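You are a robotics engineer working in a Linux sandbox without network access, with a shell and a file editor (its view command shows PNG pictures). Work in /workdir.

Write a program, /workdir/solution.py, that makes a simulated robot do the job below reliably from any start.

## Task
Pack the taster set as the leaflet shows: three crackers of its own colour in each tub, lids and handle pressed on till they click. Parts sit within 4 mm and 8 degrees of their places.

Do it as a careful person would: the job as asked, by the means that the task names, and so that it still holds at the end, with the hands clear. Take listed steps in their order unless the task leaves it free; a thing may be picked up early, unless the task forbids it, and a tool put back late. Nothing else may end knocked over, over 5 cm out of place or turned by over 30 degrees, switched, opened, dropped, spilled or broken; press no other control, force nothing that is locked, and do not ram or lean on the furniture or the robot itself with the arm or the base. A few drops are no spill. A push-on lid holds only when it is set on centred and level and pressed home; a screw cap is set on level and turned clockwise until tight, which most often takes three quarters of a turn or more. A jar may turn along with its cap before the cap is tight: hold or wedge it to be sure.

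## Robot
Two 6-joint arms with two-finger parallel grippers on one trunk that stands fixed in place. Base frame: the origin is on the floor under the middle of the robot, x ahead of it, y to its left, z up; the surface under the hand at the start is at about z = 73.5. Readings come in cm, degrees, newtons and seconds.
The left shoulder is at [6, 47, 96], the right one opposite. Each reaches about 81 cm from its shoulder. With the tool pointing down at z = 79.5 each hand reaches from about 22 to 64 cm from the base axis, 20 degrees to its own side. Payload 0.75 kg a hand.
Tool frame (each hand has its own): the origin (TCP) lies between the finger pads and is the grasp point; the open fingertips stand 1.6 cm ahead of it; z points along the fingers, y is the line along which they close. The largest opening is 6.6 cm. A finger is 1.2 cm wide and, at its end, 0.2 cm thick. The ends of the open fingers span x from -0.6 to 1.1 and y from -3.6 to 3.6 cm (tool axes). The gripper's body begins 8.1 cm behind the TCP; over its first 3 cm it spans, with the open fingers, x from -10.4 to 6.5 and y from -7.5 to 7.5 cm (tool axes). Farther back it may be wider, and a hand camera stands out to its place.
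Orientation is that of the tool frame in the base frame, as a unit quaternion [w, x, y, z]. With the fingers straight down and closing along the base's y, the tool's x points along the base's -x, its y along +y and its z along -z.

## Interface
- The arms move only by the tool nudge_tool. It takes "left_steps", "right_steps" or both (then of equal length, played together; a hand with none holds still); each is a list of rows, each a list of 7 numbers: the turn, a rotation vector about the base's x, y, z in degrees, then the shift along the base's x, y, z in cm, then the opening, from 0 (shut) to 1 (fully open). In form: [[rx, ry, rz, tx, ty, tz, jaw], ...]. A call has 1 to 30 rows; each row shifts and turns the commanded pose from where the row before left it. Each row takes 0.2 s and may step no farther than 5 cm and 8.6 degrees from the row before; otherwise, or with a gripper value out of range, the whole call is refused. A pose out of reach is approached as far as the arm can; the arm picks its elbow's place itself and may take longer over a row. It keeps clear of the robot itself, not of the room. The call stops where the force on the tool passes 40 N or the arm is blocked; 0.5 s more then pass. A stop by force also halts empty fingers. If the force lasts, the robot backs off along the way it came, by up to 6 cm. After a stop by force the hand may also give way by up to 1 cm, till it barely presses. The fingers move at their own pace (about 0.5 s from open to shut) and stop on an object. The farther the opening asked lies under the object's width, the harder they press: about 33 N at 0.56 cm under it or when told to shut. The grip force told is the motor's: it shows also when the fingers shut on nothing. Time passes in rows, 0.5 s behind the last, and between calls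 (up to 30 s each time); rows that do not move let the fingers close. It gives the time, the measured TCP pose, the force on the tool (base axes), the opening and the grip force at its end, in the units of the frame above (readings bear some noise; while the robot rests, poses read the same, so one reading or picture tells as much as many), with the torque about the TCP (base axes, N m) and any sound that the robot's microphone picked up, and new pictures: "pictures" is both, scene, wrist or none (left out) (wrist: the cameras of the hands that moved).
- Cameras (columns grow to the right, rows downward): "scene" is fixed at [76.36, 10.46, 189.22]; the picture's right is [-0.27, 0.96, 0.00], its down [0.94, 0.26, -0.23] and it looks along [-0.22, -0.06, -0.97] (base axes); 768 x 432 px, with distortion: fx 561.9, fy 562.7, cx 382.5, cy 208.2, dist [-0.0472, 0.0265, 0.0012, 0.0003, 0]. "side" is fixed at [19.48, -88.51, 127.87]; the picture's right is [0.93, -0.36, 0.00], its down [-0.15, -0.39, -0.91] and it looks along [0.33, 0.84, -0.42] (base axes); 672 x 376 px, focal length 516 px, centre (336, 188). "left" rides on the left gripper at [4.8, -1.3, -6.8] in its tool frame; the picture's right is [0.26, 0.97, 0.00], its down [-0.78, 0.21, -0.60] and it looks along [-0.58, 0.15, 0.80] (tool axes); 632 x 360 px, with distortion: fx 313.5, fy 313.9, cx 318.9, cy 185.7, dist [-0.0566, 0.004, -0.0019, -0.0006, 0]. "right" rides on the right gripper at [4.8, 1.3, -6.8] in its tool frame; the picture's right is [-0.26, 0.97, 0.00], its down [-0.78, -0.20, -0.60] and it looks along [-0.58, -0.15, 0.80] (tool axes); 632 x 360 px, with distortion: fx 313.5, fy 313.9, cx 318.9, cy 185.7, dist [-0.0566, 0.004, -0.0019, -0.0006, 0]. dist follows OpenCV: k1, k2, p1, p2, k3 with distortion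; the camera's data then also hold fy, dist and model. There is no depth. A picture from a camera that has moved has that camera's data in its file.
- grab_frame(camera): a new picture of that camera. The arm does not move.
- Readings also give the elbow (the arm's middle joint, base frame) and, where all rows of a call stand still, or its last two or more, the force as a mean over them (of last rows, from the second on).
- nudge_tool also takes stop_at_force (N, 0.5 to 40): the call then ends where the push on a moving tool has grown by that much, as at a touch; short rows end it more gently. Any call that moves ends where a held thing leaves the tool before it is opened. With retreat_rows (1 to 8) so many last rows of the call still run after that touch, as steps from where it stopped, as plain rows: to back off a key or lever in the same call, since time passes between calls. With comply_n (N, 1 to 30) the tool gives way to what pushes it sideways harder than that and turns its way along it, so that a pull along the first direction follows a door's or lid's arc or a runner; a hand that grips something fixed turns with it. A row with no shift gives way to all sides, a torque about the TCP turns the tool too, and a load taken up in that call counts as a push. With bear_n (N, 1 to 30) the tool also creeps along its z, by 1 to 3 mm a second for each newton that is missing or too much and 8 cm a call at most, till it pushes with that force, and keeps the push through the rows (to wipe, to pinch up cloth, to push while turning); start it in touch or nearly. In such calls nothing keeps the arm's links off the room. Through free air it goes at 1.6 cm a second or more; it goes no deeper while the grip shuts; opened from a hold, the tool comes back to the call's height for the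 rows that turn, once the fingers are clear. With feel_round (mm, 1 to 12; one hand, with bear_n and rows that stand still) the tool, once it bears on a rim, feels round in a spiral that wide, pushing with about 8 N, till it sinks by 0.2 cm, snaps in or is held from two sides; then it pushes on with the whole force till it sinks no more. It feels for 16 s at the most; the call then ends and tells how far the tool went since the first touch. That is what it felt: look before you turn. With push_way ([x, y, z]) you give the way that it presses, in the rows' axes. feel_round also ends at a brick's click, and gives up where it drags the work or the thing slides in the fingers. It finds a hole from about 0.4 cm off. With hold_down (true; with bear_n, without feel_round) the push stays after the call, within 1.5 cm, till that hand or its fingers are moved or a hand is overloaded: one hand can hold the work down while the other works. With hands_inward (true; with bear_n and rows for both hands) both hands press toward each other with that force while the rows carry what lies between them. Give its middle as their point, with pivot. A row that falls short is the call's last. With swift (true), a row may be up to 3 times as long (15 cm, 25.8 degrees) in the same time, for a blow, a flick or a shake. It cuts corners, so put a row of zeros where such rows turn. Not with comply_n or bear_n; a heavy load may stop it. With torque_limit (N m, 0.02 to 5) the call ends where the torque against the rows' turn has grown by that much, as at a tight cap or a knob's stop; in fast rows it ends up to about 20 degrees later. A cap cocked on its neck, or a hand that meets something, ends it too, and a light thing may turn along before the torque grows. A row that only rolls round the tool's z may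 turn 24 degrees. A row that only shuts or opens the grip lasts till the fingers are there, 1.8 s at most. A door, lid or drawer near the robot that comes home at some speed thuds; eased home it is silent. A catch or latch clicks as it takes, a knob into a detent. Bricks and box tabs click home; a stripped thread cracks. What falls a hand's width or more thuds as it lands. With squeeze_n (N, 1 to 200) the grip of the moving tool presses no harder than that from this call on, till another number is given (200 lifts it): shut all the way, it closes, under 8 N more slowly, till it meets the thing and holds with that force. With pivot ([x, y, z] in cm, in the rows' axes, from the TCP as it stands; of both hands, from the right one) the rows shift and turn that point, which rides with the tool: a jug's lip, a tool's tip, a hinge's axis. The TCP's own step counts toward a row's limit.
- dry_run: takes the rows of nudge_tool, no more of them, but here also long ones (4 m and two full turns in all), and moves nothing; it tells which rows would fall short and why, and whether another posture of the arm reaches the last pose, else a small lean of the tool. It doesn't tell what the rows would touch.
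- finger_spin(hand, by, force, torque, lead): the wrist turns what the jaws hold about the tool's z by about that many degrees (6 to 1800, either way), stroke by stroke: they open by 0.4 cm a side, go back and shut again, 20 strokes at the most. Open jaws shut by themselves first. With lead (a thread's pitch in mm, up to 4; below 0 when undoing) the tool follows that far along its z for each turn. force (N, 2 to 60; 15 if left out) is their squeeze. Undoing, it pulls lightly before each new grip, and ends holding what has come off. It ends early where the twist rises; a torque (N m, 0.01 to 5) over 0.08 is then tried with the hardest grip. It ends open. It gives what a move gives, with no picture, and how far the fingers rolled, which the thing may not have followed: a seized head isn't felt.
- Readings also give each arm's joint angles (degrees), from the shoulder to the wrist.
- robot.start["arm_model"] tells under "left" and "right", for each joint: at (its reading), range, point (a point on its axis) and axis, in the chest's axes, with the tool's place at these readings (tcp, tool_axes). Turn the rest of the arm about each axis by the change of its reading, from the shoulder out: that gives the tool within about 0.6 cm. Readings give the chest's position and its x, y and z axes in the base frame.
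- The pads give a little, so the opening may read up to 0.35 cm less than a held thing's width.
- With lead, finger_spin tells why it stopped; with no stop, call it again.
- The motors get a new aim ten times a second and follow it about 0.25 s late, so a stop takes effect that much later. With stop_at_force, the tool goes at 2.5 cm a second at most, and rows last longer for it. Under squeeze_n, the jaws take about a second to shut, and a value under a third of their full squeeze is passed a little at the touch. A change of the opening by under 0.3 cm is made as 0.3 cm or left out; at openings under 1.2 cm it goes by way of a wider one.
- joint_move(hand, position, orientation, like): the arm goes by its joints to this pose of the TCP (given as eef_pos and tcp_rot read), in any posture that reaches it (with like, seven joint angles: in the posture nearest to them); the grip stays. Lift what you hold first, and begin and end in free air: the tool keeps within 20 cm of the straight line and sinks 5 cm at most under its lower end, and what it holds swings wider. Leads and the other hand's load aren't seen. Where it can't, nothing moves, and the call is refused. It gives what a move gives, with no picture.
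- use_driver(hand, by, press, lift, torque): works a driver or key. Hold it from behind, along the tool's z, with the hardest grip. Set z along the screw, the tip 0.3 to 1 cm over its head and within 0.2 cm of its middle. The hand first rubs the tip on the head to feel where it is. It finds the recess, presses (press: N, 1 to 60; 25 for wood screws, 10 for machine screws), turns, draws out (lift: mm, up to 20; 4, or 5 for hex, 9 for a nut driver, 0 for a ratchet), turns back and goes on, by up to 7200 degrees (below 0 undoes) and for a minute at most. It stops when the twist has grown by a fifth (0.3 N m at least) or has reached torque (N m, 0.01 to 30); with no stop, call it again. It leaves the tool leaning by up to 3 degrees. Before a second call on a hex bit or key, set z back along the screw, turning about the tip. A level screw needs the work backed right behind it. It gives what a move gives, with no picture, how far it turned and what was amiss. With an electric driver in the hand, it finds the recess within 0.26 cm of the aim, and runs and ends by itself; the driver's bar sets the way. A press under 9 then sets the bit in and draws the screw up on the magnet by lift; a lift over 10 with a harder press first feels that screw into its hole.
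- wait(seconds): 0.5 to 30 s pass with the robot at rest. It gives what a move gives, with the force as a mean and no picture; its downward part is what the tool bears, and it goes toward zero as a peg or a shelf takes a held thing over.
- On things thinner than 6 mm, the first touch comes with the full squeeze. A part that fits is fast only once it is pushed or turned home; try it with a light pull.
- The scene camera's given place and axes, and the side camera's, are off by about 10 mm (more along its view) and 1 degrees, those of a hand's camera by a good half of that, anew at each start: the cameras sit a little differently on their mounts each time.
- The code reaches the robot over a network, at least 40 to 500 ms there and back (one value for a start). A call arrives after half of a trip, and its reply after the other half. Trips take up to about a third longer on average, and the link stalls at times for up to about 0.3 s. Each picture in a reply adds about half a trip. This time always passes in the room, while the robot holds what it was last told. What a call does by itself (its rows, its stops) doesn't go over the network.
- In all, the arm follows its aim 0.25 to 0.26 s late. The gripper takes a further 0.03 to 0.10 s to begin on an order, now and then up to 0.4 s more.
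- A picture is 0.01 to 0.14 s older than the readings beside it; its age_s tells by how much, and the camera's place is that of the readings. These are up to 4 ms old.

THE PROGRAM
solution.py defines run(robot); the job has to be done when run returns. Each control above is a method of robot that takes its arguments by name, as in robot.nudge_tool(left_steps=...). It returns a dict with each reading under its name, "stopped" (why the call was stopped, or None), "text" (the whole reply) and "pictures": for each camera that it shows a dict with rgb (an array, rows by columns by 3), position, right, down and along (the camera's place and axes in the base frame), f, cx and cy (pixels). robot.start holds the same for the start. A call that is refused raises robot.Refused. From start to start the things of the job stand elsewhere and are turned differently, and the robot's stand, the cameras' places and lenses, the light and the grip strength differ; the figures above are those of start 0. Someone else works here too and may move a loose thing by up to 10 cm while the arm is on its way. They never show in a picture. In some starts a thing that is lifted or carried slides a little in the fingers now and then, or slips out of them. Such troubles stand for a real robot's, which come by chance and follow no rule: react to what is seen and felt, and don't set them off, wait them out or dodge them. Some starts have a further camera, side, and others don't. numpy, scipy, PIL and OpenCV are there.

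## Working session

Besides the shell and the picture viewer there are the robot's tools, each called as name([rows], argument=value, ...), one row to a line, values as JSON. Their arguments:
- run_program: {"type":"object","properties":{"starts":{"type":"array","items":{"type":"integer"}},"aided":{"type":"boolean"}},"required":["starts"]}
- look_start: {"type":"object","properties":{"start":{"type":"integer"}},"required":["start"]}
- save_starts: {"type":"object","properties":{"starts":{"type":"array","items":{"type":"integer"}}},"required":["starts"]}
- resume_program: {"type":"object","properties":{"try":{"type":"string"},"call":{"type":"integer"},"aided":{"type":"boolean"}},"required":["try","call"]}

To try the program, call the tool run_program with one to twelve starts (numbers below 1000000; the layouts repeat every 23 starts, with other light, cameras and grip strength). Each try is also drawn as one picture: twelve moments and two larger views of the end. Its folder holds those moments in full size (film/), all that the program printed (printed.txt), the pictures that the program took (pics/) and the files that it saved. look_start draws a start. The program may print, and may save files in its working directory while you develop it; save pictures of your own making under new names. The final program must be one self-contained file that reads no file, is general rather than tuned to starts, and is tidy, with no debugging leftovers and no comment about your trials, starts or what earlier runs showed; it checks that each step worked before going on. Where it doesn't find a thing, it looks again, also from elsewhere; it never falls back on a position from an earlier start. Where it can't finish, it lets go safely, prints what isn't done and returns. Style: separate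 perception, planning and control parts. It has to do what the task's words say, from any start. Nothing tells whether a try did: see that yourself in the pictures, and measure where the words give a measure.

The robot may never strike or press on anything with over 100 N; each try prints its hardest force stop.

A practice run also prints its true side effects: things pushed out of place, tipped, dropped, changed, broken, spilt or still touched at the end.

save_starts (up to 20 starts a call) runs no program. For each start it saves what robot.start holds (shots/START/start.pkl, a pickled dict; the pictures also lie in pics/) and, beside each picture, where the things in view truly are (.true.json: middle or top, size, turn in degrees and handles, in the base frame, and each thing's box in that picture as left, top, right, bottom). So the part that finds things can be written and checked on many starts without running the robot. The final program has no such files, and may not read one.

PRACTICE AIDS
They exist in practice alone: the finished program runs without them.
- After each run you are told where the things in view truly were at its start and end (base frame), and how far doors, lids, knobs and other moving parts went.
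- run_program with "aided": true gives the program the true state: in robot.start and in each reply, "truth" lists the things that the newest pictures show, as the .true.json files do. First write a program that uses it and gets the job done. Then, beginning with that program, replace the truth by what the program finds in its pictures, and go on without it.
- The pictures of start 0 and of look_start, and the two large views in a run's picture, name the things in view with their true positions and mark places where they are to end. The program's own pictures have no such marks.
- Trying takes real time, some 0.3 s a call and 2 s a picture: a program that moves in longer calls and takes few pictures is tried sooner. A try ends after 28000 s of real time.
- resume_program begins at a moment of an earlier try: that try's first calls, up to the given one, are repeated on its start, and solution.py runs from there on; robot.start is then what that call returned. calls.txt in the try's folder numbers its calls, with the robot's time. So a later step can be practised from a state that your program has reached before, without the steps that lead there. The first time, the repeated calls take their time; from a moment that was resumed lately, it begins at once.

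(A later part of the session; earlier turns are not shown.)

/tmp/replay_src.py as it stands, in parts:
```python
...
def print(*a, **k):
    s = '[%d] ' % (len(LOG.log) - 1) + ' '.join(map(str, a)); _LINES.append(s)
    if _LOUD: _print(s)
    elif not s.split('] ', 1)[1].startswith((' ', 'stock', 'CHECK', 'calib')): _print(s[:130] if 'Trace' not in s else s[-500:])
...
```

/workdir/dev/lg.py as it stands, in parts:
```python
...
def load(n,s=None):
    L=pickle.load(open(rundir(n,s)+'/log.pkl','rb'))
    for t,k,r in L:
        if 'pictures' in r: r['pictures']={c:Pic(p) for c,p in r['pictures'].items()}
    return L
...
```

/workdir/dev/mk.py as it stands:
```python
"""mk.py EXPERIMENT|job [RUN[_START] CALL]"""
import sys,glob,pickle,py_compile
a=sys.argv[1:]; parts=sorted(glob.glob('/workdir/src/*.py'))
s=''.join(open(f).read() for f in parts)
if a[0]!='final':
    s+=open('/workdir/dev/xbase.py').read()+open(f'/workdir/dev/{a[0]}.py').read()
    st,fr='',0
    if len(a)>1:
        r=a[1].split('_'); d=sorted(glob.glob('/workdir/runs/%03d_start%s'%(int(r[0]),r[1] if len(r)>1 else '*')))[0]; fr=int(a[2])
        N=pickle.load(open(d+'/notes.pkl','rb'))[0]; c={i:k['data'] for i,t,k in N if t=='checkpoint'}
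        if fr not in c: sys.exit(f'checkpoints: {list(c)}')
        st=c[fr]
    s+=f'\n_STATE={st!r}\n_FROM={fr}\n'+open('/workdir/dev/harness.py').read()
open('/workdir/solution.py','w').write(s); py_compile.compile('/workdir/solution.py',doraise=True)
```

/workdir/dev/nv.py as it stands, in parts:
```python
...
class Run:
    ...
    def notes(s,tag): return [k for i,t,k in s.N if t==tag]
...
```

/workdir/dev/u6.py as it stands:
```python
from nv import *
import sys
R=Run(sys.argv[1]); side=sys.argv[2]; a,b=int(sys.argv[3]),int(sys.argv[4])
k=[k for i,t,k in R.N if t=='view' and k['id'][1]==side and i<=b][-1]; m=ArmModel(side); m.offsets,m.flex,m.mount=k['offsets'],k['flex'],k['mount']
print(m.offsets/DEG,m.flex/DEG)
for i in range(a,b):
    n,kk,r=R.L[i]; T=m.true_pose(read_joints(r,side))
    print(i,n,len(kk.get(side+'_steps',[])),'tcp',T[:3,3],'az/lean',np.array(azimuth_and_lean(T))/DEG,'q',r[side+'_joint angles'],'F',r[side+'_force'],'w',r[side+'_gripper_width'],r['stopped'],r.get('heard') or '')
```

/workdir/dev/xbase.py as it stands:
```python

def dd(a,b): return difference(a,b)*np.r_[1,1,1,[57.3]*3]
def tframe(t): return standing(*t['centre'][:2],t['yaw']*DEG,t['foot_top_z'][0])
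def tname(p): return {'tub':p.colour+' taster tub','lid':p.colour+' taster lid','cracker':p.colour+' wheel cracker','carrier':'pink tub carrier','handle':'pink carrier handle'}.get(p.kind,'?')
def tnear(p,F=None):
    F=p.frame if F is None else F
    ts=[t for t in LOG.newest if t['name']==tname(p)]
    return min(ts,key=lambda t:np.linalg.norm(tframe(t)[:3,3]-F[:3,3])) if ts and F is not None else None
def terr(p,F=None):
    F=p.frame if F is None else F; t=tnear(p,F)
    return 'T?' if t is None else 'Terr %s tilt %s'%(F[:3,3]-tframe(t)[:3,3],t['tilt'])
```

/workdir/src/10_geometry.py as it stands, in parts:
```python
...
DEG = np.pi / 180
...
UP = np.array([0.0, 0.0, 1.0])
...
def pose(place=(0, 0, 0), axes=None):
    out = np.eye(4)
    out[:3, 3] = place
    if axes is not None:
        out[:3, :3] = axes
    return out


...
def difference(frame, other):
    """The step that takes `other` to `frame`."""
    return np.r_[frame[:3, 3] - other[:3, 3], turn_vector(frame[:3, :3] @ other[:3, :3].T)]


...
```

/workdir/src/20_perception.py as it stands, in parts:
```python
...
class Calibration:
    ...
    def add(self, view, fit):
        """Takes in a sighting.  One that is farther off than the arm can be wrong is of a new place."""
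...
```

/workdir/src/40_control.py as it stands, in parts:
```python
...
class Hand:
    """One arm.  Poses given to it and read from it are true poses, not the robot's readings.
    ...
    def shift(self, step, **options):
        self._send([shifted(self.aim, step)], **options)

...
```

View /workdir/runs/033_start480049/film.png

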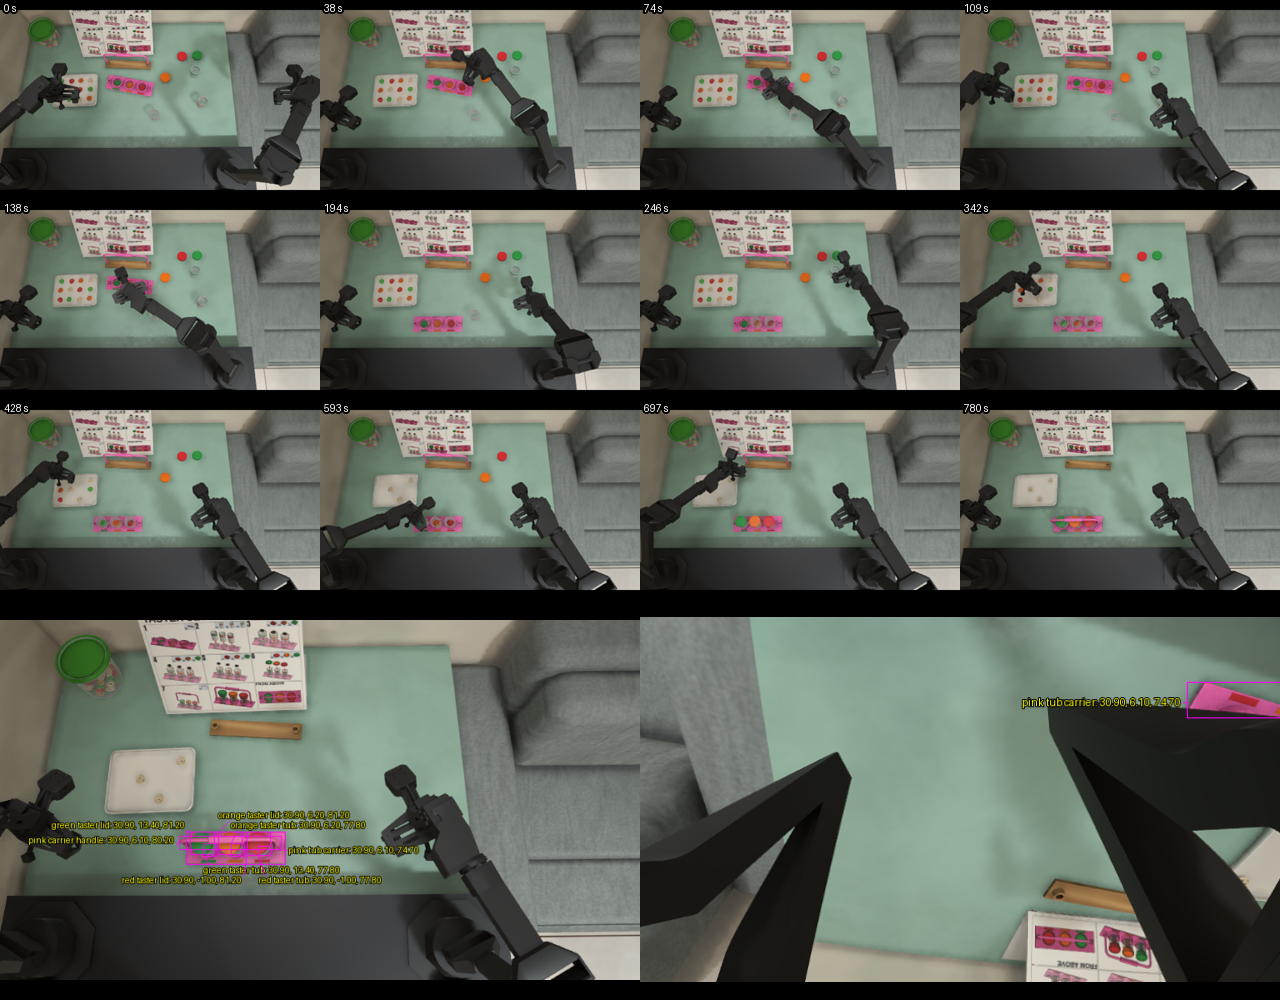

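```bash
cd /workdir/dev && sed -n 14,34p ../runs/033_start480049/dbg.txt | cut -c1-200; python u6.py 33_480049 right 33 40 | cut -c1-200; cat > u9.py <<'E'
from nv import *
import sys
R=Run(sys.argv[1]); side=sys.argv[2]
for i in map(int,sys.argv[3:]):
    n,k,r=R.L[i]; print(i,{a:b for a,b in k.items() if 'steps' not in a}); print(np.array(k[side+'_steps'])[:9].round(2)); print(r['text'][:700])
    for t in r.get('truth') or []:
        if 'carrier' in t['name']: print(t)
E
python u9.py 33_480049 right 37; python u9.py 31_11661 left 37; cat ../runs/033_start480049/calls.txt | sed -n 33,40p | cut -c1-200
```

```text
[24] CHECKPOINT green tub
[24]   plan right cost 4.0 lean 30 az -7>-15
[24]   plan right cost 4.0 lean 30 az -7>-15
[25]   carrier [-0.06 -0.03  0.06  0.18  0.46  0.14] (189 0.82) Terr [ 0.04 -0.15  0.06] tilt 0
[30]   carrier [0.01 0.01 0.07 0.3  0.38 0.04] (135 0.75) Terr [ 0.05 -0.13  0.07] tilt 0
[36]   grip 5.74 22.9 at [-0.26 -0.2  -0.09 -0.48  0.52  0.08]
[37] !! stopped in row 5 (right hand): the held thing left the tool; the commanded pose is now the measured one None
[37] Packing the green tub: the pink carrier has slipped out of the fingers.
[55]   carrier [-0.    0.08 -0.01  0.19  0.41 -1.54] (340 0.98) Terr [ 0.1  -0.12 -0.01] tilt 0
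[55]   seated green tub [-0.04 -0.18 -0.    0.1  -0.26 -0.  ] False (18 0.13) Terr [-4.89 43.57  0.7 ] tilt 0
[55]   seated green tub [ 0.11 -0.31  0.    0.05 -0.26 -0.  ] False (27 0.17) Terr [-4.75 43.44  0.7 ] tilt 0
[55]   seated orange tub [ 0.07  0.08 -0.   -0.    0.11  0.  ] False (12 0.07) Terr [11.96 39.56  0.7 ] tilt 0
[55]   seated orange tub [-0.07  0.02 -0.    0.04 -0.01  0.  ] False (16 0.09) Terr [11.83 39.5   0.7 ] tilt 0
[55]   seated red tub [ 0.04  0.1  -0.   -0.01  0.05 -0.  ] False (7 0.06) Terr [17.69  7.31  0.7 ] tilt 0
[55]   seated red tub [ 0.25  0.    0.    0.02  0.23 -0.  ] False (15 0.10) Terr [17.9   7.21  0.7 ] tilt 0
[55] stock green tub ([59.2, -36.2], 0.2); orange tub ([41.4, -39.2], 0.2); red tub ([34.7, -14.0], 0.2); green cracker ([44.9, 34.3], 0.2); orange cracker ([45.4, 22.8], 0.1); red cracker ([50.4, 28.
[55]   IN []
[55] CHECKPOINT orange tub
[55]   plan right cost 4.2 lean 30 az -3>-15
[55]   plan right cost 4.2 lean 30 az -3>-15
[56]   carrier [-0.03 -0.03  0.08  0.45  0.33  0.2 ] (201 0.83) Terr [ 0.07 -0.15  0.08] tilt 0
[ 0.83 -0.01 -0.14 -2.44 -0.15  0.85] [ 0.    0.01 -0.    0.1   0.02 -0.  ]
33 nudge_tool 5 tcp [52.47 -0.09 78.92] az/lean [38.1  30.02] q [45.7, 56.6, 0.0, 55.5, -4.5, 38.6, 11.7] F [1.3, 2.6, 4.1] w 6.6 None 
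34 nudge_tool 4 tcp [52.3  -0.17 76.25] az/lean [38.38 29.3 ] q [45.7, 59.4, 0.0, 55.1, -4.4, 36.9, 11.7] F [-11.9, -11.9, 4.9] w 6.6 None 
35 nudge_tool 1 tcp [52.54  0.03 76.35] az/lean [38.49 30.08] q [45.7, 59.6, 0.0, 54.8, -4.3, 36.2, 11.6] F [0.7, 0.0, 3.4] w 5.74 None 
36 nudge_tool 2 tcp [52.55  0.05 76.34] az/lean [38.52 30.22] q [45.7, 59.6, 0.0, 54.9, -4.3, 36.0, 11.6] F [1.5, 2.0, 4.9] w 5.74 None 
37 nudge_tool 16 tcp [47.63  1.77 84.08] az/lean [40.71 29.41] q [50.3, 47.8, 0.0, 62.2, -5.4, 41.5, 14.0] F [-5.2, -8.2, -2.0] w 0.05 stopped in row 5 (right hand): the held thing left the tool; the 
38 nudge_tool 3 tcp [48.03  2.12 88.21] az/lean [40.83 31.09] q [50.3, 45.0, 0.0, 59.8, -5.1, 45.0, 13.3] F [0.7, 1.6, -6.1] w 0.05 None 
39 nudge_tool 17 tcp [ 28.54 -35.42 104.53] az/lean [26.87  1.97] q [26.0, -21.2, 0.0, 114.5, 2.9, 85.1, -1.0] F [6.2, 4.1, 1.5] w 6.55 None 
37 {}
[[ 0.84 -0.5   0.29  0.    0.14  4.66  0.  ]
 [ 0.58 -0.45  0.23  0.08  0.14  3.46  0.  ]
 [-0.01  0.01 -0.    0.01 -0.02 -0.02  0.  ]
 [-0.26  0.03  1.18 -2.51  0.99 -0.06  0.  ]
 [-0.43  0.4   1.26 -2.57  0.81  1.8   0.  ]
 [-0.06  0.09  1.33 -2.5   0.8   2.25  0.  ]
 [ 0.32 -0.2   1.29 -2.38  0.85  0.34  0.  ]
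 [-0.08  0.08  1.24 -2.45  0.62  0.26  0.  ]
 [-0.08  0.07  1.23 -2.44  0.52 -0.08  0.  ]]
clock: 93.8
left_eef_pos: [27.34, 35.56, 103.11]
left_tcp_rot: [-0.008, 0.227, 0.974, -0.014]
left_force: [1.1, 0.0, -0.3]
left_wrist_torque: [0.04, -0.04, 0.02]
left_gripper_width: 6.6
left_grasp_force: 0.3
left_joint angles: [26.7, -21.5, 0.0, 117.2, 1.8, 84.8, 0.3]
left_elbow: [1.09, 49.41, 126.08]
right_eef_pos: [47.83, 1.42, 84.0]
right_tcp_rot: [0.229, -0.326, 0.912, 0.098]
right_force: [-5.2, -8.2, -2.0]
right_wrist_torque: [0.23, -0.17, 0.0]
right_gripper_width: 0.05
right_grasp_force: 0.1
right_joint angles: [50.3, 47.8, 0.0, 62.2, -5.4, 41.5, 14.0]
right_elbow: [22.8, -26.8, 111.69]
right joints allow a turn about the tool's z of: [160.0, -190.0]
chest position: [0.01, -0.0, 96.0]

{'name': 'pink tub carrier', 'centre': [53.1, 0.6, 74.7], 'size': [26.4, 8.4, 2.5], 'yaw': -98.0, 'tilt': 0, 'foot_top_z': [73.5, 76.0]}
37 {}
[[-0.9  -1.15  0.01  0.31 -0.25  4.88  0.  ]
 [-0.17 -0.2  -0.02  0.   -0.01  2.96  0.  ]
 [-0.    0.01 -0.03 -0.09  0.06  2.78  0.  ]
 [ 0.01  0.   -0.03 -0.09  0.06  2.78  0.  ]
 [ 0.06  0.08  0.   -0.01 -0.01 -0.15  0.  ]
 [ 0.28  0.23  0.43 -2.81 -0.96 -0.23  0.  ]
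 [-0.05  0.13  0.28 -2.74 -0.89 -0.12  0.  ]
 [-0.05  0.13  0.28 -2.7  -0.78 -1.83  0.  ]
 [-0.04  0.13  0.28 -2.69 -0.63 -1.83  0.  ]]
clock: 87.0
left_eef_pos: [58.62, 6.43, 80.15]
left_tcp_rot: [0.178, 0.29, 0.939, -0.054]
left_force: [5.5, -4.0, 0.9]
left_wrist_torque: [0.07, 0.22, -0.04]
left_gripper_width: 5.71
left_grasp_force: 22.7
left_joint angles: [38.1, 64.0, 0.0, 35.6, -1.7, 59.0, 4.3]
left_elbow: [29.33, 28.79, 103.8]
right_eef_pos: [27.45, -36.63, 102.73]
right_tcp_rot: [-0.015, -0.227, 0.974, -0.005]
right_force: [1.3, 1.0, 2.7]
right_wrist_torque: [-0.13, 0.28, -0.04]
right_gripper_width: 6.59
right_grasp_force: 0.1
right_joint angles: [25.9, -21.2, 0.0, 117.8, -0.1, 85.3, -0.3]
right_elbow: [1.21, -49.29, 126.1]
left joints allow a turn about the tool's z of: [180.0, -170.0]
chest position: [-0.01, -0.0, 96
{'name': 'pink tub carrier', 'centre': [58.8, 6.5, 78.8], 'size': [26.4, 8.4, 2.5], 'yaw': 87.0, 'tilt': 3, 'foot_top_z': [76.9, 80.7]}
33 87.4 s nudge_tool
34 88.8 s nudge_tool
35 89.9 s nudge_tool
36 90.9 s nudge_tool
37 93.8 s nudge_tool
38 95.0 s nudge_tool
39 99.1 s nudge_tool
40 100.0 s joint_move
```

```bash
cd /workdir/dev && cat > hook14.py <<'E'

# practice only: opens the fingers under way, to try the recovery
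_travel=Hand.travel; _RNG=[]; _DONE=set()
def travel(h,tools,**o):
    if not _RNG: _RNG.append(np.random.default_rng(int(abs(LOG.start['right_eef_pos'][0]*1000+LOG.start['left_eef_pos'][1]*77))))
    g=_RNG[0]; p=h.load
    if p is not None and id(p) not in _DONE and len(tools)>3:
        _DONE.add(id(p))
        if g.random()<{'cracker':.3,'lid':.45,'tub':.35,'carrier':.3,'handle':0}[p.kind]:
            if p.kind=='cracker' and g.random()<.5 or p.kind=='lid' and g.random()<.3:
                k=int(g.integers(2,len(tools))); _travel(h,tools[:k]); tools=tools[k:]
            else: h.shift(UP*g.uniform(1.5,4))
            print('DROP',p,(h.pose@h.held)[:3,3])
            LOG.nudge_tool(**{h.side+'_steps':[[0,0,0,0,0,0,min(1,(h.width+.8)/6.6)]]})
    return _travel(h,tools,**o)
Hand.travel=travel
E
cat job.py hook14.py > x14.py && cd .. && python dev/mk.py x14
```

```text
(no output)
```

run_program(starts=[520073,530079,540085,550091,560097,570103], aided=true)

```text
start 520073: the program ran to its end; ended at 773 s after 360 calls; force stops 0; side effects: none; picture: runs/034_start520073/film.png
truly, at the start (base frame, cm): pink tub carrier middle [42.5, 10.6, 74.7], turned 129.0 degrees; green taster tub middle [46.9, -40.7, 77.1], turned -33.0 degrees; green wheel cracker middle [49.2, 43.9, 74.7], turned -117.0 degrees; green wheel cracker middle [58.0, 34.4, 74.7], turned 155.0 degrees; green wheel cracker middle [58.1, 52.3, 74.7], turned -73.0 degrees; orange taster tub middle [68.5, -22.7, 77.1], turned -55.0 degrees; orange wheel cracker middle [52.8, 33.0, 74.7], turned -81.0 degrees; orange wheel cracker middle [53.0, 50.8, 74.7], turned 102.0 degrees; orange wheel cracker middle [61.5, 41.6, 74.7], turned 85.0 degrees; red taster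 tub middle [51.4, -13.9, 77.1], turned -127.0 degrees; red wheel cracker middle [47.7, 48.8, 74.7], turned 99.0 degrees; red wheel cracker middle [56.1, 40.2, 74.7], turned 1.0 degrees; red wheel cracker middle [59.7, 46.7, 74.7], turned -172.0 degrees; green taster lid middle [59.2, -26.4, 74.1], turned 122.0 degrees; orange taster lid middle [63.5, -7.0, 74.1], turned -74.0 degrees; red taster lid middle [32.7, -27.1, 74.1], turned 110.0 degrees
truly, at the end (base frame, cm): pink tub carrier middle [28.3, 3.2, 74.7], turned 90.0 degrees; green taster tub middle [28.2, -4.0, 77.8], turned 21.0 degrees; green wheel cracker middle [28.5, -3.7, 75.4], turned 177.0 degrees; green wheel cracker middle [28.0, -4.5, 77.1], turned 53.0 degrees; green wheel cracker middle [28.2, -3.4, 78.7], turned -134.0 degrees; orange taster tub middle [28.4, 3.2, 77.8], turned 13.0 degrees; orange wheel cracker middle [52.7, 32.9, 74.7], turned -81.0 degrees; orange wheel cracker middle [28.4, 2.6, 78.1], turned -12.0 degrees; orange wheel cracker middle [28.2, 4.1, 76.0], turned 12.0 degrees; red taster tub middle [28.4, 10.4, 77.8], turned -96.0 degrees; red wheel cracker middle [48.0, 38.7, 75.1], turned 95.0 degrees; red wheel cracker middle [28.3, 10.9, 75.4], turned 17.0 degrees; red wheel cracker middle [28.2, 9.9, 77.1], turned 126.0 degrees; green taster lid middle [59.2, -26.4, 74.1], turned 122.0 degrees; orange taster lid middle [63.5, -7.0, 74.1], turned -74.0 degrees; red taster lid middle [32.7, -27.1, 74.1], turned 110.0 degrees
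[50] DROP red tub [ 51.64 -14.1   75.34]
[52] !! SLID red tub [ 0.26 -0.02  1.74 -0.23 -0.56  0.07]
[191] DROP red cracker [57.77 38.48 77.97]
[193] Packing the red cracker: the red cracker has slipped out of the fingers.
[259] DROP red cracker [47.54 38.49 77.87]
[261] Packing the red cracker: the red cracker has slipped out of the fingers.
[300] Packing the red cracker: the red cracker is not where it was.
[320] Packing the red cracker: the red cracker is not where it was.
[340] Packing the red cracker: the red cracker is not where it was.
[360] Not done. Not packed: red cracker, green lid, orange lid, red lid, pink handle.
[360] real s 684 cpu 48

start 530079: the program ran to its end; ended at 825 s after 422 calls; force stops 0; side effects: none; picture: runs/034_start530079/film.png
truly, at the start (base frame, cm): pink tub carrier middle [55.7, 1.2, 74.7], turned -95.0 degrees; green taster tub middle [40.8, -5.8, 77.1], turned 173.0 degrees; green wheel cracker middle [52.1, 39.0, 74.7], turned -135.0 degrees; green wheel cracker middle [57.5, 27.3, 74.7], turned 138.0 degrees; green wheel cracker middle [63.0, 44.3, 74.7], turned -90.0 degrees; orange taster tub middle [35.3, -22.4, 77.1], turned 68.0 degrees; orange wheel cracker middle [52.2, 27.5, 74.7], turned -98.0 degrees; orange wheel cracker middle [57.7, 44.4, 74.7], turned 84.0 degrees; orange wheel cracker middle [63.1, 33.1, 74.7], turned 68.0 degrees; red taster tub middle [46.2, -35.9, 77.1], turned -53.0 degrees; red wheel cracker middle [52.0, 44.1, 74.7], turned 81.0 degrees; red wheel cracker middle [57.5, 33.3, 74.7], turned -17.0 degrees; red wheel cracker middle [62.9, 38.4, 74.7], turned 170.0 degrees; green taster lid middle [44.7, -24.0, 74.1], turned 26.0 degrees; orange taster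 lid middle [52.8, -45.6, 74.1], turned -12.0 degrees; red taster lid middle [60.3, -23.5, 74.1], turned 34.0 degrees
truly, at the end (base frame, cm): pink tub carrier middle [27.2, 5.7, 74.7], turned 90.0 degrees; green taster tub middle [27.2, -1.4, 77.8], turned -172.0 degrees; green wheel cracker middle [27.0, -1.9, 75.4], turned 97.0 degrees; green wheel cracker middle [27.4, -0.6, 77.0], turned 78.0 degrees; green wheel cracker middle [26.6, -2.0, 78.5], turned -173.0 degrees; orange taster tub middle [27.2, 5.6, 77.8], turned 96.0 degrees; orange wheel cracker middle [27.4, 5.7, 75.4], turned -152.0 degrees; orange wheel cracker middle [28.0, 5.2, 78.5], turned 53.0 degrees; orange wheel cracker middle [26.7, 5.9, 77.1], turned -5.0 degrees; red taster tub middle [27.3, 12.9, 77.8], turned -10.0 degrees; red wheel cracker middle [27.9, 13.5, 78.5], turned 82.0 degrees; red wheel cracker middle [27.5, 13.3, 75.4], turned -72.0 degrees; red wheel cracker middle [26.9, 12.5, 77.1], turned 155.0 degrees; green taster lid middle [27.2, -1.4, 81.2], turned 59.0 degrees; orange taster lid middle [27.2, 5.6, 81.2], turned 54.0 degrees; red taster lid middle [27.3, 12.9, 81.2], turned 81.0 degrees
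[206] DROP green cracker [63.13 41.07 78.06]
[208] Packing the green cracker: the green cracker has slipped out of the fingers.
[289] DROP red lid [ 60.7  -23.82  76.59]
[291] Packing the red lid: the red lid has slipped out of the fingers.
[422] The taster set is packed.
[422] real s 790 cpu 38

start 540085: the program ran to its end; ended at 1063 s after 539 calls; force stops 0; side effects: none; picture: runs/034_start540085/film.png
truly, at the start (base frame, cm): pink tub carrier middle [46.8, 8.3, 74.7], turned 165.0 degrees; green taster tub middle [55.2, -28.6, 77.1], turned 59.0 degrees; green wheel cracker middle [47.8, 35.0, 74.7], turned -137.0 degrees; green wheel cracker middle [52.8, 23.0, 74.7], turned 136.0 degrees; green wheel cracker middle [58.9, 39.9, 74.7], turned -92.0 degrees; orange taster tub middle [38.0, -24.5, 77.1], turned 130.0 degrees; orange wheel cracker middle [47.5, 23.5, 74.7], turned -101.0 degrees; orange wheel cracker middle [53.6, 40.1, 74.7], turned 82.0 degrees; orange wheel cracker middle [58.5, 28.7, 74.7], turned 66.0 degrees; red taster tub middle [40.7, -9.8, 77.1], turned 27.0 degrees; red wheel cracker middle [47.9, 40.0, 74.7], turned 79.0 degrees; red wheel cracker middle [53.0, 29.1, 74.7], turned -19.0 degrees; red wheel cracker middle [58.6, 34.0, 74.7], turned 168.0 degrees; green taster lid middle [52.9, -5.9, 74.1], turned -103.0 degrees; orange taster lid middle [57.4, -14.7, 74.1], turned 104.0 degrees; red taster lid middle [73.3, -37.9, 74.1], turned 82.0 degrees
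truly, at the end (base frame, cm): pink tub carrier middle [29.3, 2.8, 74.7], turned 90.0 degrees; green taster tub middle [29.4, -4.5, 77.8], turned 101.0 degrees; green wheel cracker middle [29.1, -4.4, 75.4], turned -168.0 degrees; green wheel cracker middle [29.0, -4.0, 77.1], turned 110.0 degrees; green wheel cracker middle [30.1, -4.8, 79.1], turned -83.0 degrees; orange taster tub middle [29.3, 2.9, 77.8], turned 160.0 degrees; orange wheel cracker middle [28.4, 2.7, 78.5], turned 120.0 degrees; orange wheel cracker middle [29.9, 2.9, 77.1], turned 30.0 degrees; orange wheel cracker middle [28.8, 2.7, 75.4], turned -135.0 degrees; red taster tub middle [29.2, 9.9, 77.8], turned 22.0 degrees; red wheel cracker middle [29.4, 10.3, 77.1], turned 114.0 degrees; red wheel cracker middle [29.3, 9.4, 75.4], turned 116.0 degrees; green taster lid middle [29.4, -4.5, 81.2], turned -82.0 degrees; orange taster lid middle [29.3, 2.9, 81.2], turned 137.0 degrees; red taster lid middle [29.2, 9.9, 81.2], turned 138.0 degrees; pink carrier handle middle [29.3, 2.8, 80.2], turned -90.0 degrees
[44] !! MOVED red taster tub [40.7, -9.8, 77.1] 27.0 [34.8, -17.1, 77.1] 23.0 0
[44] Packing the red tub: the red tub is not where it was.
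[70] DROP orange tub [ 37.41 -24.78  76.69]
[72] Packing the orange tub: the orange tub has slipped out of the fingers.
[147] DROP green cracker [46.82 11.49 77.51]
[149] Packing the green cracker: the green cracker has slipped out of the fingers.
[222] DROP orange cracker [44.9  18.75 78.21]
[224] Packing the orange cracker: the orange cracker has slipped out of the fingers.
[287] DROP orange cracker [45.64 14.47 75.99]
[289] Packing the orange cracker: the orange cracker has slipped out of the fingers.
[382] DROP red lid [ 67.42 -25.18  77.59]
[384] Packing the red lid: the red lid has slipped out of the fingers.
[409] DROP orange lid [ 56.56 -15.34  75.56]
[411] Packing the orange lid: the orange lid has slipped out of the fingers.
[539] The taster set is packed.
[539] real s 1000 cpu 69

start 550091: the program ran to its end; ended at 556 s after 222 calls; force stops 1, the hardest at 40 N; side effects: none; picture: runs/034_start550091/film.png
truly, at the start (base frame, cm): pink tub carrier middle [59.4, 6.0, 74.7], turned 86.0 degrees; green taster tub middle [62.2, -13.9, 77.1], turned 137.0 degrees; green wheel cracker middle [51.0, 42.8, 74.7], turned -126.0 degrees; green wheel cracker middle [58.2, 32.0, 74.7], turned 147.0 degrees; green wheel cracker middle [61.0, 49.7, 74.7], turned -81.0 degrees; orange taster tub middle [52.6, -31.6, 77.1], turned 73.0 degrees; orange wheel cracker middle [52.9, 31.5, 74.7], turned -90.0 degrees; orange wheel cracker middle [55.7, 48.9, 74.7], turned 93.0 degrees; orange wheel cracker middle [62.8, 38.6, 74.7], turned 77.0 degrees; red taster tub middle [38.0, -17.9, 77.1], turned 106.0 degrees; red wheel cracker middle [50.2, 47.8, 74.7], turned 90.0 degrees; red wheel cracker middle [57.3, 38.0, 74.7], turned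 -8.0 degrees; red wheel cracker middle [61.8, 43.9, 74.7], turned 179.0 degrees; green taster lid middle [72.2, -38.8, 74.1], turned -146.0 degrees; orange taster lid middle [46.1, -12.7, 74.1], turned -84.0 degrees; red taster lid middle [63.5, -26.7, 74.1], turned 80.0 degrees
truly, at the end (base frame, cm): pink tub carrier middle [28.7, 2.8, 74.7], turned 89.0 degrees; green taster tub middle [55.9, -16.1, 75.9], turned 115.0 degrees; green wheel cracker middle [51.0, 42.8, 74.7], turned -126.0 degrees; green wheel cracker middle [58.2, 32.0, 74.7], turned 147.0 degrees; green wheel cracker middle [61.0, 49.7, 74.7], turned -81.0 degrees; orange taster tub middle [28.7, 2.7, 77.8], turned 120.0 degrees; orange wheel cracker middle [52.9, 31.5, 74.7], turned -90.0 degrees; orange wheel cracker middle [55.7, 48.9, 74.7], turned 93.0 degrees; orange wheel cracker middle [62.8, 38.6, 74.7], turned 77.0 degrees; red taster tub middle [28.9, 9.9, 77.8], turned 132.0 degrees; red wheel cracker middle [50.2, 47.8, 74.7], turned 90.0 degrees; red wheel cracker middle [57.3, 38.0, 74.7], turned -8.0 degrees; red wheel cracker middle [61.8, 43.9, 74.7], turned 179.0 degrees; green taster lid middle [72.2, -38.8, 74.1], turned -146.0 degrees; orange taster lid middle [46.1, -12.7, 74.1], turned -84.0 degrees; red taster lid middle [63.5, -26.7, 74.1], turned 80.0 degrees
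[35] !! stopped in row 4 (left hand): the force on the tool passed its limit at 40 N (the readings are from after the stop); the c
[35] Packing the red tub: stopped in row 4 (left hand): the force on the tool passed its limit at 40 N (the readings are from afte
[104] DROP green tub [ 62.22 -13.36  76.3 ]
[106] Packing the green tub: the green tub has slipped out of the fingers.
[154] Packing the green tub: the green tub is not to be seen.
[172] Packing the green tub: there is no way to move the green tub.
[203] Packing the green tub: the green tub is not to be seen.
[222] Not done. Not packed: green tub, green cracker, orange cracker, red cracker, green cracker, orange cracker, red cracker, gre
[222] real s 479 cpu 64

start 560097: the program ran to its end; ended at 1033 s after 516 calls; force stops 0; side effects: none; picture: runs/034_start560097/film.png
truly, at the start (base frame, cm): pink tub carrier middle [44.7, 6.6, 74.7], turned -6.0 degrees; green taster tub middle [71.8, -32.3, 77.1], turned -70.0 degrees; green wheel cracker middle [52.6, 35.9, 74.7], turned -120.0 degrees; green wheel cracker middle [60.8, 25.9, 74.7], turned 152.0 degrees; green wheel cracker middle [61.9, 43.7, 74.7], turned -76.0 degrees; orange taster tub middle [47.3, -19.3, 77.1], turned 60.0 degrees; orange wheel cracker middle [55.6, 24.8, 74.7], turned -84.0 degrees; orange wheel cracker middle [56.7, 42.5, 74.7], turned 98.0 degrees; orange wheel cracker middle [64.7, 32.9, 74.7], turned 82.0 degrees; red taster tub middle [57.4, -24.8, 77.1], turned 146.0 degrees; red wheel cracker middle [51.3, 40.8, 74.7], turned 96.0 degrees; red wheel cracker middle [59.3, 31.7, 74.7], turned -2.0 degrees; red wheel cracker middle [63.2, 38.0, 74.7], turned -175.0 degrees; green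 taster lid middle [57.3, -41.8, 74.1], turned -29.0 degrees; orange taster lid middle [66.6, -21.1, 74.1], turned -121.0 degrees; red taster lid middle [54.9, -6.4, 74.1], turned 90.0 degrees
truly, at the end (base frame, cm): pink tub carrier middle [28.4, 2.9, 74.7], turned -90.0 degrees; green taster tub middle [28.4, 10.0, 77.8], turned 0.0 degrees; green wheel cracker middle [29.4, 10.3, 76.8], turned 98.0 degrees; green wheel cracker middle [27.6, 9.8, 75.8], turned 45.0 degrees; orange taster tub middle [28.4, 2.8, 77.8], turned 97.0 degrees; orange wheel cracker middle [28.0, 2.5, 75.4], turned -110.0 degrees; orange wheel cracker middle [28.8, 3.2, 77.1], turned 28.0 degrees; red taster tub middle [28.3, -4.4, 77.8], turned -174.0 degrees; red wheel cracker middle [28.1, -3.6, 78.3], turned 9.0 degrees; red wheel cracker middle [27.9, -5.1, 76.5], turned -85.0 degrees; red wheel cracker middle [28.7, -3.7, 75.8], turned 137.0 degrees; green taster lid middle [28.4, 10.0, 81.2], turned 34.0 degrees; orange taster lid middle [28.4, 2.8, 81.2], turned -78.0 degrees; red taster lid middle [28.3, -4.4, 81.2], turned 113.0 degrees; pink carrier handle middle [28.4, 2.9, 80.2], turned -90.0 degrees; white wheel cracker middle [53.8, 29.9, 74.7], turned 58.0 degrees
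[69] DROP orange tub [ 47.02 -19.32  77.21]
[71] !! SLID orange tub [ 0.1  -0.06  1.89  0.29 -0.65 -0.03]
[107] DROP green cracker [41.62 18.6  79.8 ]
[109] Packing the green cracker: the green cracker has slipped out of the fingers.
[155] DROP red cracker [31.39 -3.48 83.61]
[157] Packing the red cracker: the red cracker has slipped out of the fingers.
[268] DROP orange cracker [56.79 42.46 77.51]
[270] Packing the orange cracker: the orange cracker has slipped out of the fingers.
[417] DROP red lid [54.73 -6.55 75.78]
[419] Packing the red lid: the red lid has slipped out of the fingers.
[516] The taster set is packed.
[516] real s 957 cpu 54

start 570103: the program ran to its end; ended at 689 s after 259 calls; force stops 0; side effects: none; picture: runs/034_start570103/film.png
truly, at the start (base frame, cm): pink tub carrier middle [56.3, 2.2, 74.7], turned -90.0 degrees; green taster tub middle [57.0, -27.7, 77.1], turned 166.0 degrees; green wheel cracker middle [51.9, 37.4, 74.7], turned -131.0 degrees; green wheel cracker middle [58.1, 26.0, 74.7], turned 141.0 degrees; green wheel cracker middle [62.5, 43.4, 74.7], turned -87.0 degrees; orange taster tub middle [38.5, -12.7, 77.1], turned 55.0 degrees; orange wheel cracker middle [52.7, 26.0, 74.7], turned -95.0 degrees; orange wheel cracker middle [57.1, 43.1, 74.7], turned 88.0 degrees; orange wheel cracker middle [63.2, 32.2, 74.7], turned 71.0 degrees; red taster tub middle [45.0, 5.6, 77.1], turned -104.0 degrees; red wheel cracker middle [51.5, 42.5, 74.7], turned 85.0 degrees; red wheel cracker middle [57.7, 32.1, 74.7], turned -13.0 degrees; red wheel cracker middle [62.7, 37.5, 74.7], turned 174.0 degrees; green taster lid middle [59.4, -36.5, 74.1], turned -2.0 degrees; orange taster lid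 middle [57.2, -19.0, 74.1], turned -131.0 degrees; red taster lid middle [39.0, -22.8, 74.1], turned -151.0 degrees
truly, at the end (base frame, cm): pink tub carrier middle [30.9, 5.8, 74.7], turned -90.0 degrees; green taster tub middle [30.9, 13.0, 77.8], turned -135.0 degrees; green wheel cracker middle [51.9, 37.4, 74.7], turned -131.0 degrees; green wheel cracker middle [58.1, 26.0, 74.7], turned 141.0 degrees; green wheel cracker middle [62.5, 43.4, 74.7], turned -87.0 degrees; orange taster tub middle [43.0, -8.4, 75.9], turned 122.0 degrees; orange wheel cracker middle [52.7, 26.0, 74.7], turned -95.0 degrees; orange wheel cracker middle [57.1, 43.1, 74.7], turned 88.0 degrees; orange wheel cracker middle [63.2, 32.2, 74.7], turned 71.0 degrees; red taster tub middle [30.8, -1.3, 77.8], turned -97.0 degrees; red wheel cracker middle [51.5, 42.5, 74.7], turned 85.0 degrees; red wheel cracker middle [57.7, 32.1, 74.7], turned -13.0 degrees; red wheel cracker middle [62.7, 37.5, 74.7], turned 174.0 degrees; green taster lid middle [59.4, -36.5, 74.1], turned -2.0 degrees; orange taster lid middle [57.2, -19.0, 74.1], turned -131.0 degrees; red taster lid middle [39.0, -22.8, 74.1], turned -151.0 degrees
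[69] DROP orange tub [ 38.58 -12.59  77.54]
[71] Packing the orange tub: the orange tub has slipped out of the fingers.
[111] DROP red tub [45.09  5.76 76.74]
[113] Packing the red tub: the red tub has slipped out of the fingers.
[145] Packing the orange tub: the orange tub is not to be seen.
[178] !! MOVED red taster tub [44.7, 6.1, 77.1] -87.0 [39.2, 0.5, 77.1] -89.0 0
[194] Packing the orange tub: the orange tub is not to be seen.
[226] Packing the orange tub: the orange tub is not to be seen.
[259] Not done. Not packed: orange tub, green cracker, orange cracker, red cracker, green cracker, orange cracker, red cracker, gr
[259] real s 576 cpu 75
```

```bash
cd /workdir/dev && python u6.py 34_550091 left 31 42 | cut -c1-200; python u9.py 34_550091 left 35 | grep -v "^right\|^left\|^chest"; grep -n "stock" ../runs/034_start550091/dbg.txt | head -1 | rev | cut -c1-60 | rev; grep "IN \[" ../runs/034_start560097/dbg.txt | tail -5 | cut -c1-250; grep -n "find red cracker\|DROP\|stock" ../runs/034_start520073/dbg.txt | tail -12 | cut -c1-250
```

```text
[ 0.47 -0.27  0.61  0.48 -0.09 -0.91] [ 0.   -0.02  0.02 -0.06  0.19  0.  ]
31 nudge_tool 4 tcp [59.45  6.74 76.64] az/lean [-33.44  25.03] q [38.0, 65.6, 0.0, 40.7, -1.7, 48.6, 4.1] F [-2.0, 2.3, 3.5] w 6.6 None 
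32 nudge_tool 1 tcp [59.48  6.7  76.37] az/lean [-33.44  25.03] q [38.0, 66.0, 0.0, 40.3, -1.7, 48.5, 4.1] F [-17.6, 11.6, 6.1] w 6.6 None 
33 nudge_tool 1 tcp [59.48  6.68 76.24] az/lean [-33.56  24.92] q [37.9, 66.3, 0.0, 39.9, -1.6, 48.8, 3.9] F [-18.2, 14.8, 5.9] w 5.7 None 
34 nudge_tool 2 tcp [59.48  6.68 76.24] az/lean [-33.67  24.8 ] q [37.9, 66.3, 0.0, 39.8, -1.6, 48.8, 3.9] F [-17.8, 14.0, 4.7] w 5.7 None 
35 nudge_tool 20 tcp [58.97  7.09 79.41] az/lean [-33.56  23.45] q [37.9, 62.4, 0.0, 41.1, -1.5, 53.0, 3.8] F [-1.4, 1.7, 1.2] w 5.7 stopped in row 4 (left hand): the force on the tool passed its limi
36 nudge_tool 7 tcp [59.35  6.96 85.62] az/lean [-33.2   23.83] q [37.9, 59.5, 0.0, 35.0, -1.7, 61.6, 3.8] F [4.6, -2.9, -8.5] w 5.7 None 
37 nudge_tool 4 tcp [51.14  5.92 82.49] az/lean [-30.44  25.34] q [44.7, 45.5, 0.0, 68.9, -8.6, 41.1, 18.4] F [14.4, -14.6, -8.0] w 5.7 None 
38 nudge_tool 6 tcp [51.23  5.89 80.04] az/lean [-30.38  25.94] q [44.7, 47.7, 0.0, 69.8, -9.6, 37.5, 19.7] F [0.9, -0.7, 2.0] w 5.7 None 
39 nudge_tool 5 tcp [51.27  5.89 78.07] az/lean [-30.06  26.18] q [44.8, 49.8, 0.0, 70.1, -10.5, 34.9, 20.9] F [-9.8, 11.0, 3.9] w 5.7 None 
40 nudge_tool 5 tcp [50.75  6.01 77.2 ] az/lean [-30.7  24.2] q [44.8, 50.6, 0.0, 69.7, -8.8, 36.2, 19.0] F [-10.3, 9.3, 3.7] w 5.7 None 
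41 nudge_tool 4 tcp [50.87  5.86 76.24] az/lean [-30.71  24.55] q [44.8, 51.9, 0.0, 69.2, -9.0, 35.0, 19.2] F [-7.5, 7.7, 4.8] w 5.7 None 
35 {}
[[-0.65 -0.76 -0.18  0.03 -0.03  4.63  0.  ]
 [ 0.01  0.06 -0.12 -0.2   0.17  2.8   0.  ]
 [-0.51 -0.63 -0.12  0.04 -0.02  3.39  0.  ]
 [ 0.02  0.05 -0.12 -0.22  0.18  2.81  0.  ]
 [ 0.21  0.28  0.02 -0.15  0.03 -0.49  0.  ]
 [ 0.11  0.01  0.43 -2.21 -1.49 -0.    0.  ]
 [-0.06  0.12  0.34 -2.75 -0.89 -0.16  0.  ]
 [-0.05  0.12  0.35 -2.7  -0.78 -1.86  0.  ]
 [-0.04  0.12  0.34 -2.69 -0.64 -1.85  0.  ]]
clock: 89.3
{'name': 'pink tub carrier', 'centre': [59.0, 6.5, 77.9], 'size': [26.4, 8.4, 2.5], 'yaw': 87.0, 'tilt': 1, 'foot_top_z': [76.5, 79.4]}
[382]   IN [('gtu', [0.1, 0.1, 4.3], 0), ('gcr', [-0.1, 1.1, 3.3], 92), ('gcr', [0.3, -0.7, 2.3], 129), ('gcr', [0.4, -0.3, 4.9], 70), ('gli', [0.1, 0.1, 7.7], 0)]
[407]   IN [('otu', [0.1, 0.1, 4.3], 0), ('ocr', [0.5, -0.3, 1.9], 0), ('ocr', [0.8, -0.5, 5.0], 46), ('ocr', [-0.3, 0.5, 3.6], 175), ('oli', [0.1, 0.1, 7.7], 0)]
[451]   IN [('rtu', [0.1, 0.1, 4.3], 0), ('rcr', [-0.7, -0.1, 4.8], 47), ('rcr', [0.8, -0.3, 3.0], 51), ('rcr', [-0.6, 0.5, 2.3], 129)]
[475]   IN [('rtu', [0.1, 0.0, 4.3], 0), ('rcr', [-0.7, -0.2, 4.8], 46), ('rcr', [0.8, -0.4, 3.0], 51), ('rcr', [-0.6, 0.4, 2.3], 129), ('rli', [0.1, 0.0, 7.7], 0)]
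[510]   IN []
181:[253]   find red cracker [ 0.1  -0.08  0.01] (36 0.90) Terr [ 0.32 -0.    0.01] tilt 0
182:[255]   find red cracker [ 0.03 -0.01  0.  ] (33 0.82) Terr [ 0.35 -0.01  0.01] tilt 0
184:[259] DROP red cracker [47.54 38.49 77.87]
196:[279] stock red cracker ([57.8, 38.4], 0.4); red cracker ([49.0, 38.9], 1.0); green lid ([59.4, -26.5], 0.3); orange lid ([64.0, -7.0], 0.5); red lid ([32.8, -27.3], 0.2) stand (array([60.8, 12. ]), 88)
200:[281]   find red cracker [0.05 0.04 0.01] (36 0.90) Terr [0.44 0.06 0.01] tilt 0
201:[283]   find red cracker [0. 0. 0.] (29 0.72) Terr [0.45 0.06 0.01] tilt 0
211:[300]   find red cracker None (15 0.38) Terr [0.99 0.18 0.8 ] tilt 51
223:[318] stock red cracker ([49.0, 38.9], 1.0); green lid ([59.4, -26.5], 0.2); orange lid ([64.0, -7.0], 0.5); red lid ([32.9, -27.3], 0.3) stand (array([60.8, 12. ]), 88)
227:[320]   find red cracker None (17 0.42) Terr [0.96 0.19 0.8 ] tilt 51
239:[338] stock red cracker ([49.0, 38.9], 1.0); green lid ([59.4, -26.5], 0.3); orange lid ([63.9, -7.0], 0.4); red lid ([32.8, -27.3], 0.3) stand (array([60.8, 12. ]), 84)
243:[340]   find red cracker None (17 0.42) Terr [1.   0.22 0.8 ] tilt 51
255:[358] stock red cracker ([48.5, 39.9], 1.3); green lid ([59.4, -26.5], 0.2); orange lid ([64.0, -7.0], 0.5); red lid ([32.8, -27.3], 0.3) stand (array([60.4, 12. ]), 88)bash: rev: command not found
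bash: rev: command not found
```

```bash
cd /workdir/dev && cat > u10.py <<'E'
from nv import *
import glob
for d in sorted(glob.glob('/workdir/runs/026_*')+glob.glob('/workdir/runs/031_*')+glob.glob('/workdir/runs/033_*')):
    N=pickle.load(open(d+'/notes.pkl','rb'))[0]; o={}
    for i,t,k in N:
        if t=='held' and k['found'] is not None and k['part'][0]!='cracker':
            df=difference(k['found'],k['last']); o.setdefault(k['part'],[]).append((np.linalg.norm(df[:3]),np.linalg.norm(df[3:])/DEG))
    mv='MOVED' in open(d+'/dbg.txt').read()
    print(d.split('/')[-1][1:].ljust(16),'M' if mv else ' ',' '.join('%s %.2f/%.0f'%(p[0][0],*np.max(v,0)) for p,v in o.items()))
E
python u10.py
```

```text
26_start10832    M t 0.19/1 t 0.12/1 t 0.14/1 l 0.23/2 l 0.15/1 l 0.04/0
26_start11661      
26_start2303       t 0.04/0 t 0.14/1 t 0.04/0 l 0.07/1 l 0.12/1 l 0.03/1
26_start3156     M t 0.21/1 t 0.06/0 t 0.19/1 l 0.22/2 l 0.35/2 l 0.11/1
26_start4014       t 0.08/0 t 0.09/1 t 0.09/1 l 0.29/2 l 0.03/0 l 0.36/2
26_start4867       t 0.21/1 t 0.12/1 t 0.23/1 l 0.18/1 l 0.04/1 l 0.02/1
26_start5706       t 0.14/1 t 0.09/1 t 0.14/1 l 0.20/1 l 0.05/1 l 0.11/3
26_start6568     M t 0.19/1 t 0.17/1 t 0.12/1 l 0.05/0 l 0.08/0
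26_start7422       t 0.09/1 t 0.10/1 t 0.09/1 l 0.26/1 l 0.03/1 l 0.05/1
26_start8274       t 0.19/1 t 0.13/1 t 0.13/1 l 0.09/1 l 0.05/0 l 0.18/1
26_start9126     M t 0.12/1 t 0.10/0 t 0.11/1 l 0.03/0 l 0.05/1 l 0.08/0
26_start9980       t 0.14/1 t 0.13/1 t 0.11/1 l 0.03/1 l 0.02/1 l 0.14/2
31_start11661      t 0.07/1 t 0.11/0 t 0.10/1 l 0.06/1 l 0.03/1 l 0.18/1
31_start123456     t 0.08/1 t 0.10/1 t 0.15/1 l 0.14/1 l 0.04/0 l 0.08/1
31_start20011      t 0.27/1 t 0.16/1 t 0.08/1 l 0.06/1 l 0.04/0 l 0.13/1
31_start234567   M t 0.11/1 t 0.12/1 t 0.20/1 l 0.17/1 l 0.30/3 l 0.21/2
31_start31337      t 0.16/1 t 0.16/1 t 0.11/1 l 0.10/1 l 0.07/1 l 0.06/1
31_start345678     t 0.15/1 t 0.13/1 t 0.17/0 l 0.03/1 l 0.04/1 l 0.06/2
31_start42424    M t 0.16/0 t 0.07/0 t 0.09/1 l 0.06/1 l 0.12/1 l 0.04/2
31_start53535      t 0.15/1 t 0.18/1 t 0.21/1 l 0.12/6 l 0.08/1 l 1.12/10
31_start64646    M t 0.21/2 t 0.12/1 t 0.14/1 l 0.07/1 l 0.04/1 l 0.06/1
31_start75757      t 0.06/1 t 0.12/1 t 0.10/1 l 0.02/0 l 0.10/1 l 0.20/1
31_start86868      t 0.38/2 t 0.48/1 t 0.31/1 l 0.01/1 l 0.33/0 l 0.12/1
31_start97979    M t 0.11/1 t 0.09/1 t 0.15/1 l 0.05/0 l 0.07/0 l 0.03/0
33_start400001     t 0.16/0 t 0.07/1 t 0.09/1 l 0.03/0 l 0.01/0 l 0.17/1
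33_start410007     t 0.02/0 t 0.12/0 t 0.10/1 l 0.05/0 l 0.02/1 l 0.06/1
33_start420013     t 0.20/1 t 0.12/0 t 0.13/1 l 0.04/0 l 0.06/1 l 0.08/1
33_start430019     t 0.08/1 t 0.12/1 t 0.12/1 l 0.06/1 l 0.23/1 l 0.09/2
33_start440025     t 0.11/1 t 0.08/1 t 0.11/1 l 0.07/0 l 0.09/0 l 0.03/1
33_start450031     t 0.17/1 t 0.16/1 t 0.11/1 l 0.15/1 l 0.07/1 l 0.07/1
33_start460037     t 0.17/1 t 0.15/1 t 0.21/1 l 0.14/4 l 0.04/1 l 0.04/2
33_start470043     t 0.07/1 t 0.10/1 t 0.09/1 l 0.03/0 l 0.07/0 l 0.11/1
33_start480049     t 0.08/1 t 0.12/1 t 0.07/1 l 0.05/0 l 0.08/1 l 0.05/1
33_start490055     t 0.12/1 t 0.13/1 t 0.13/1 l 0.07/0 l 0.08/0 l 0.06/1
33_start500061     t 0.13/1 t 0.20/1 t 0.09/1 l 0.14/1 l 0.02/1 l 0.10/0
33_start510067     t 0.13/1 t 0.08/0 t 0.11/1 l 0.07/1 l 0.05/2 l 0.06/1
```

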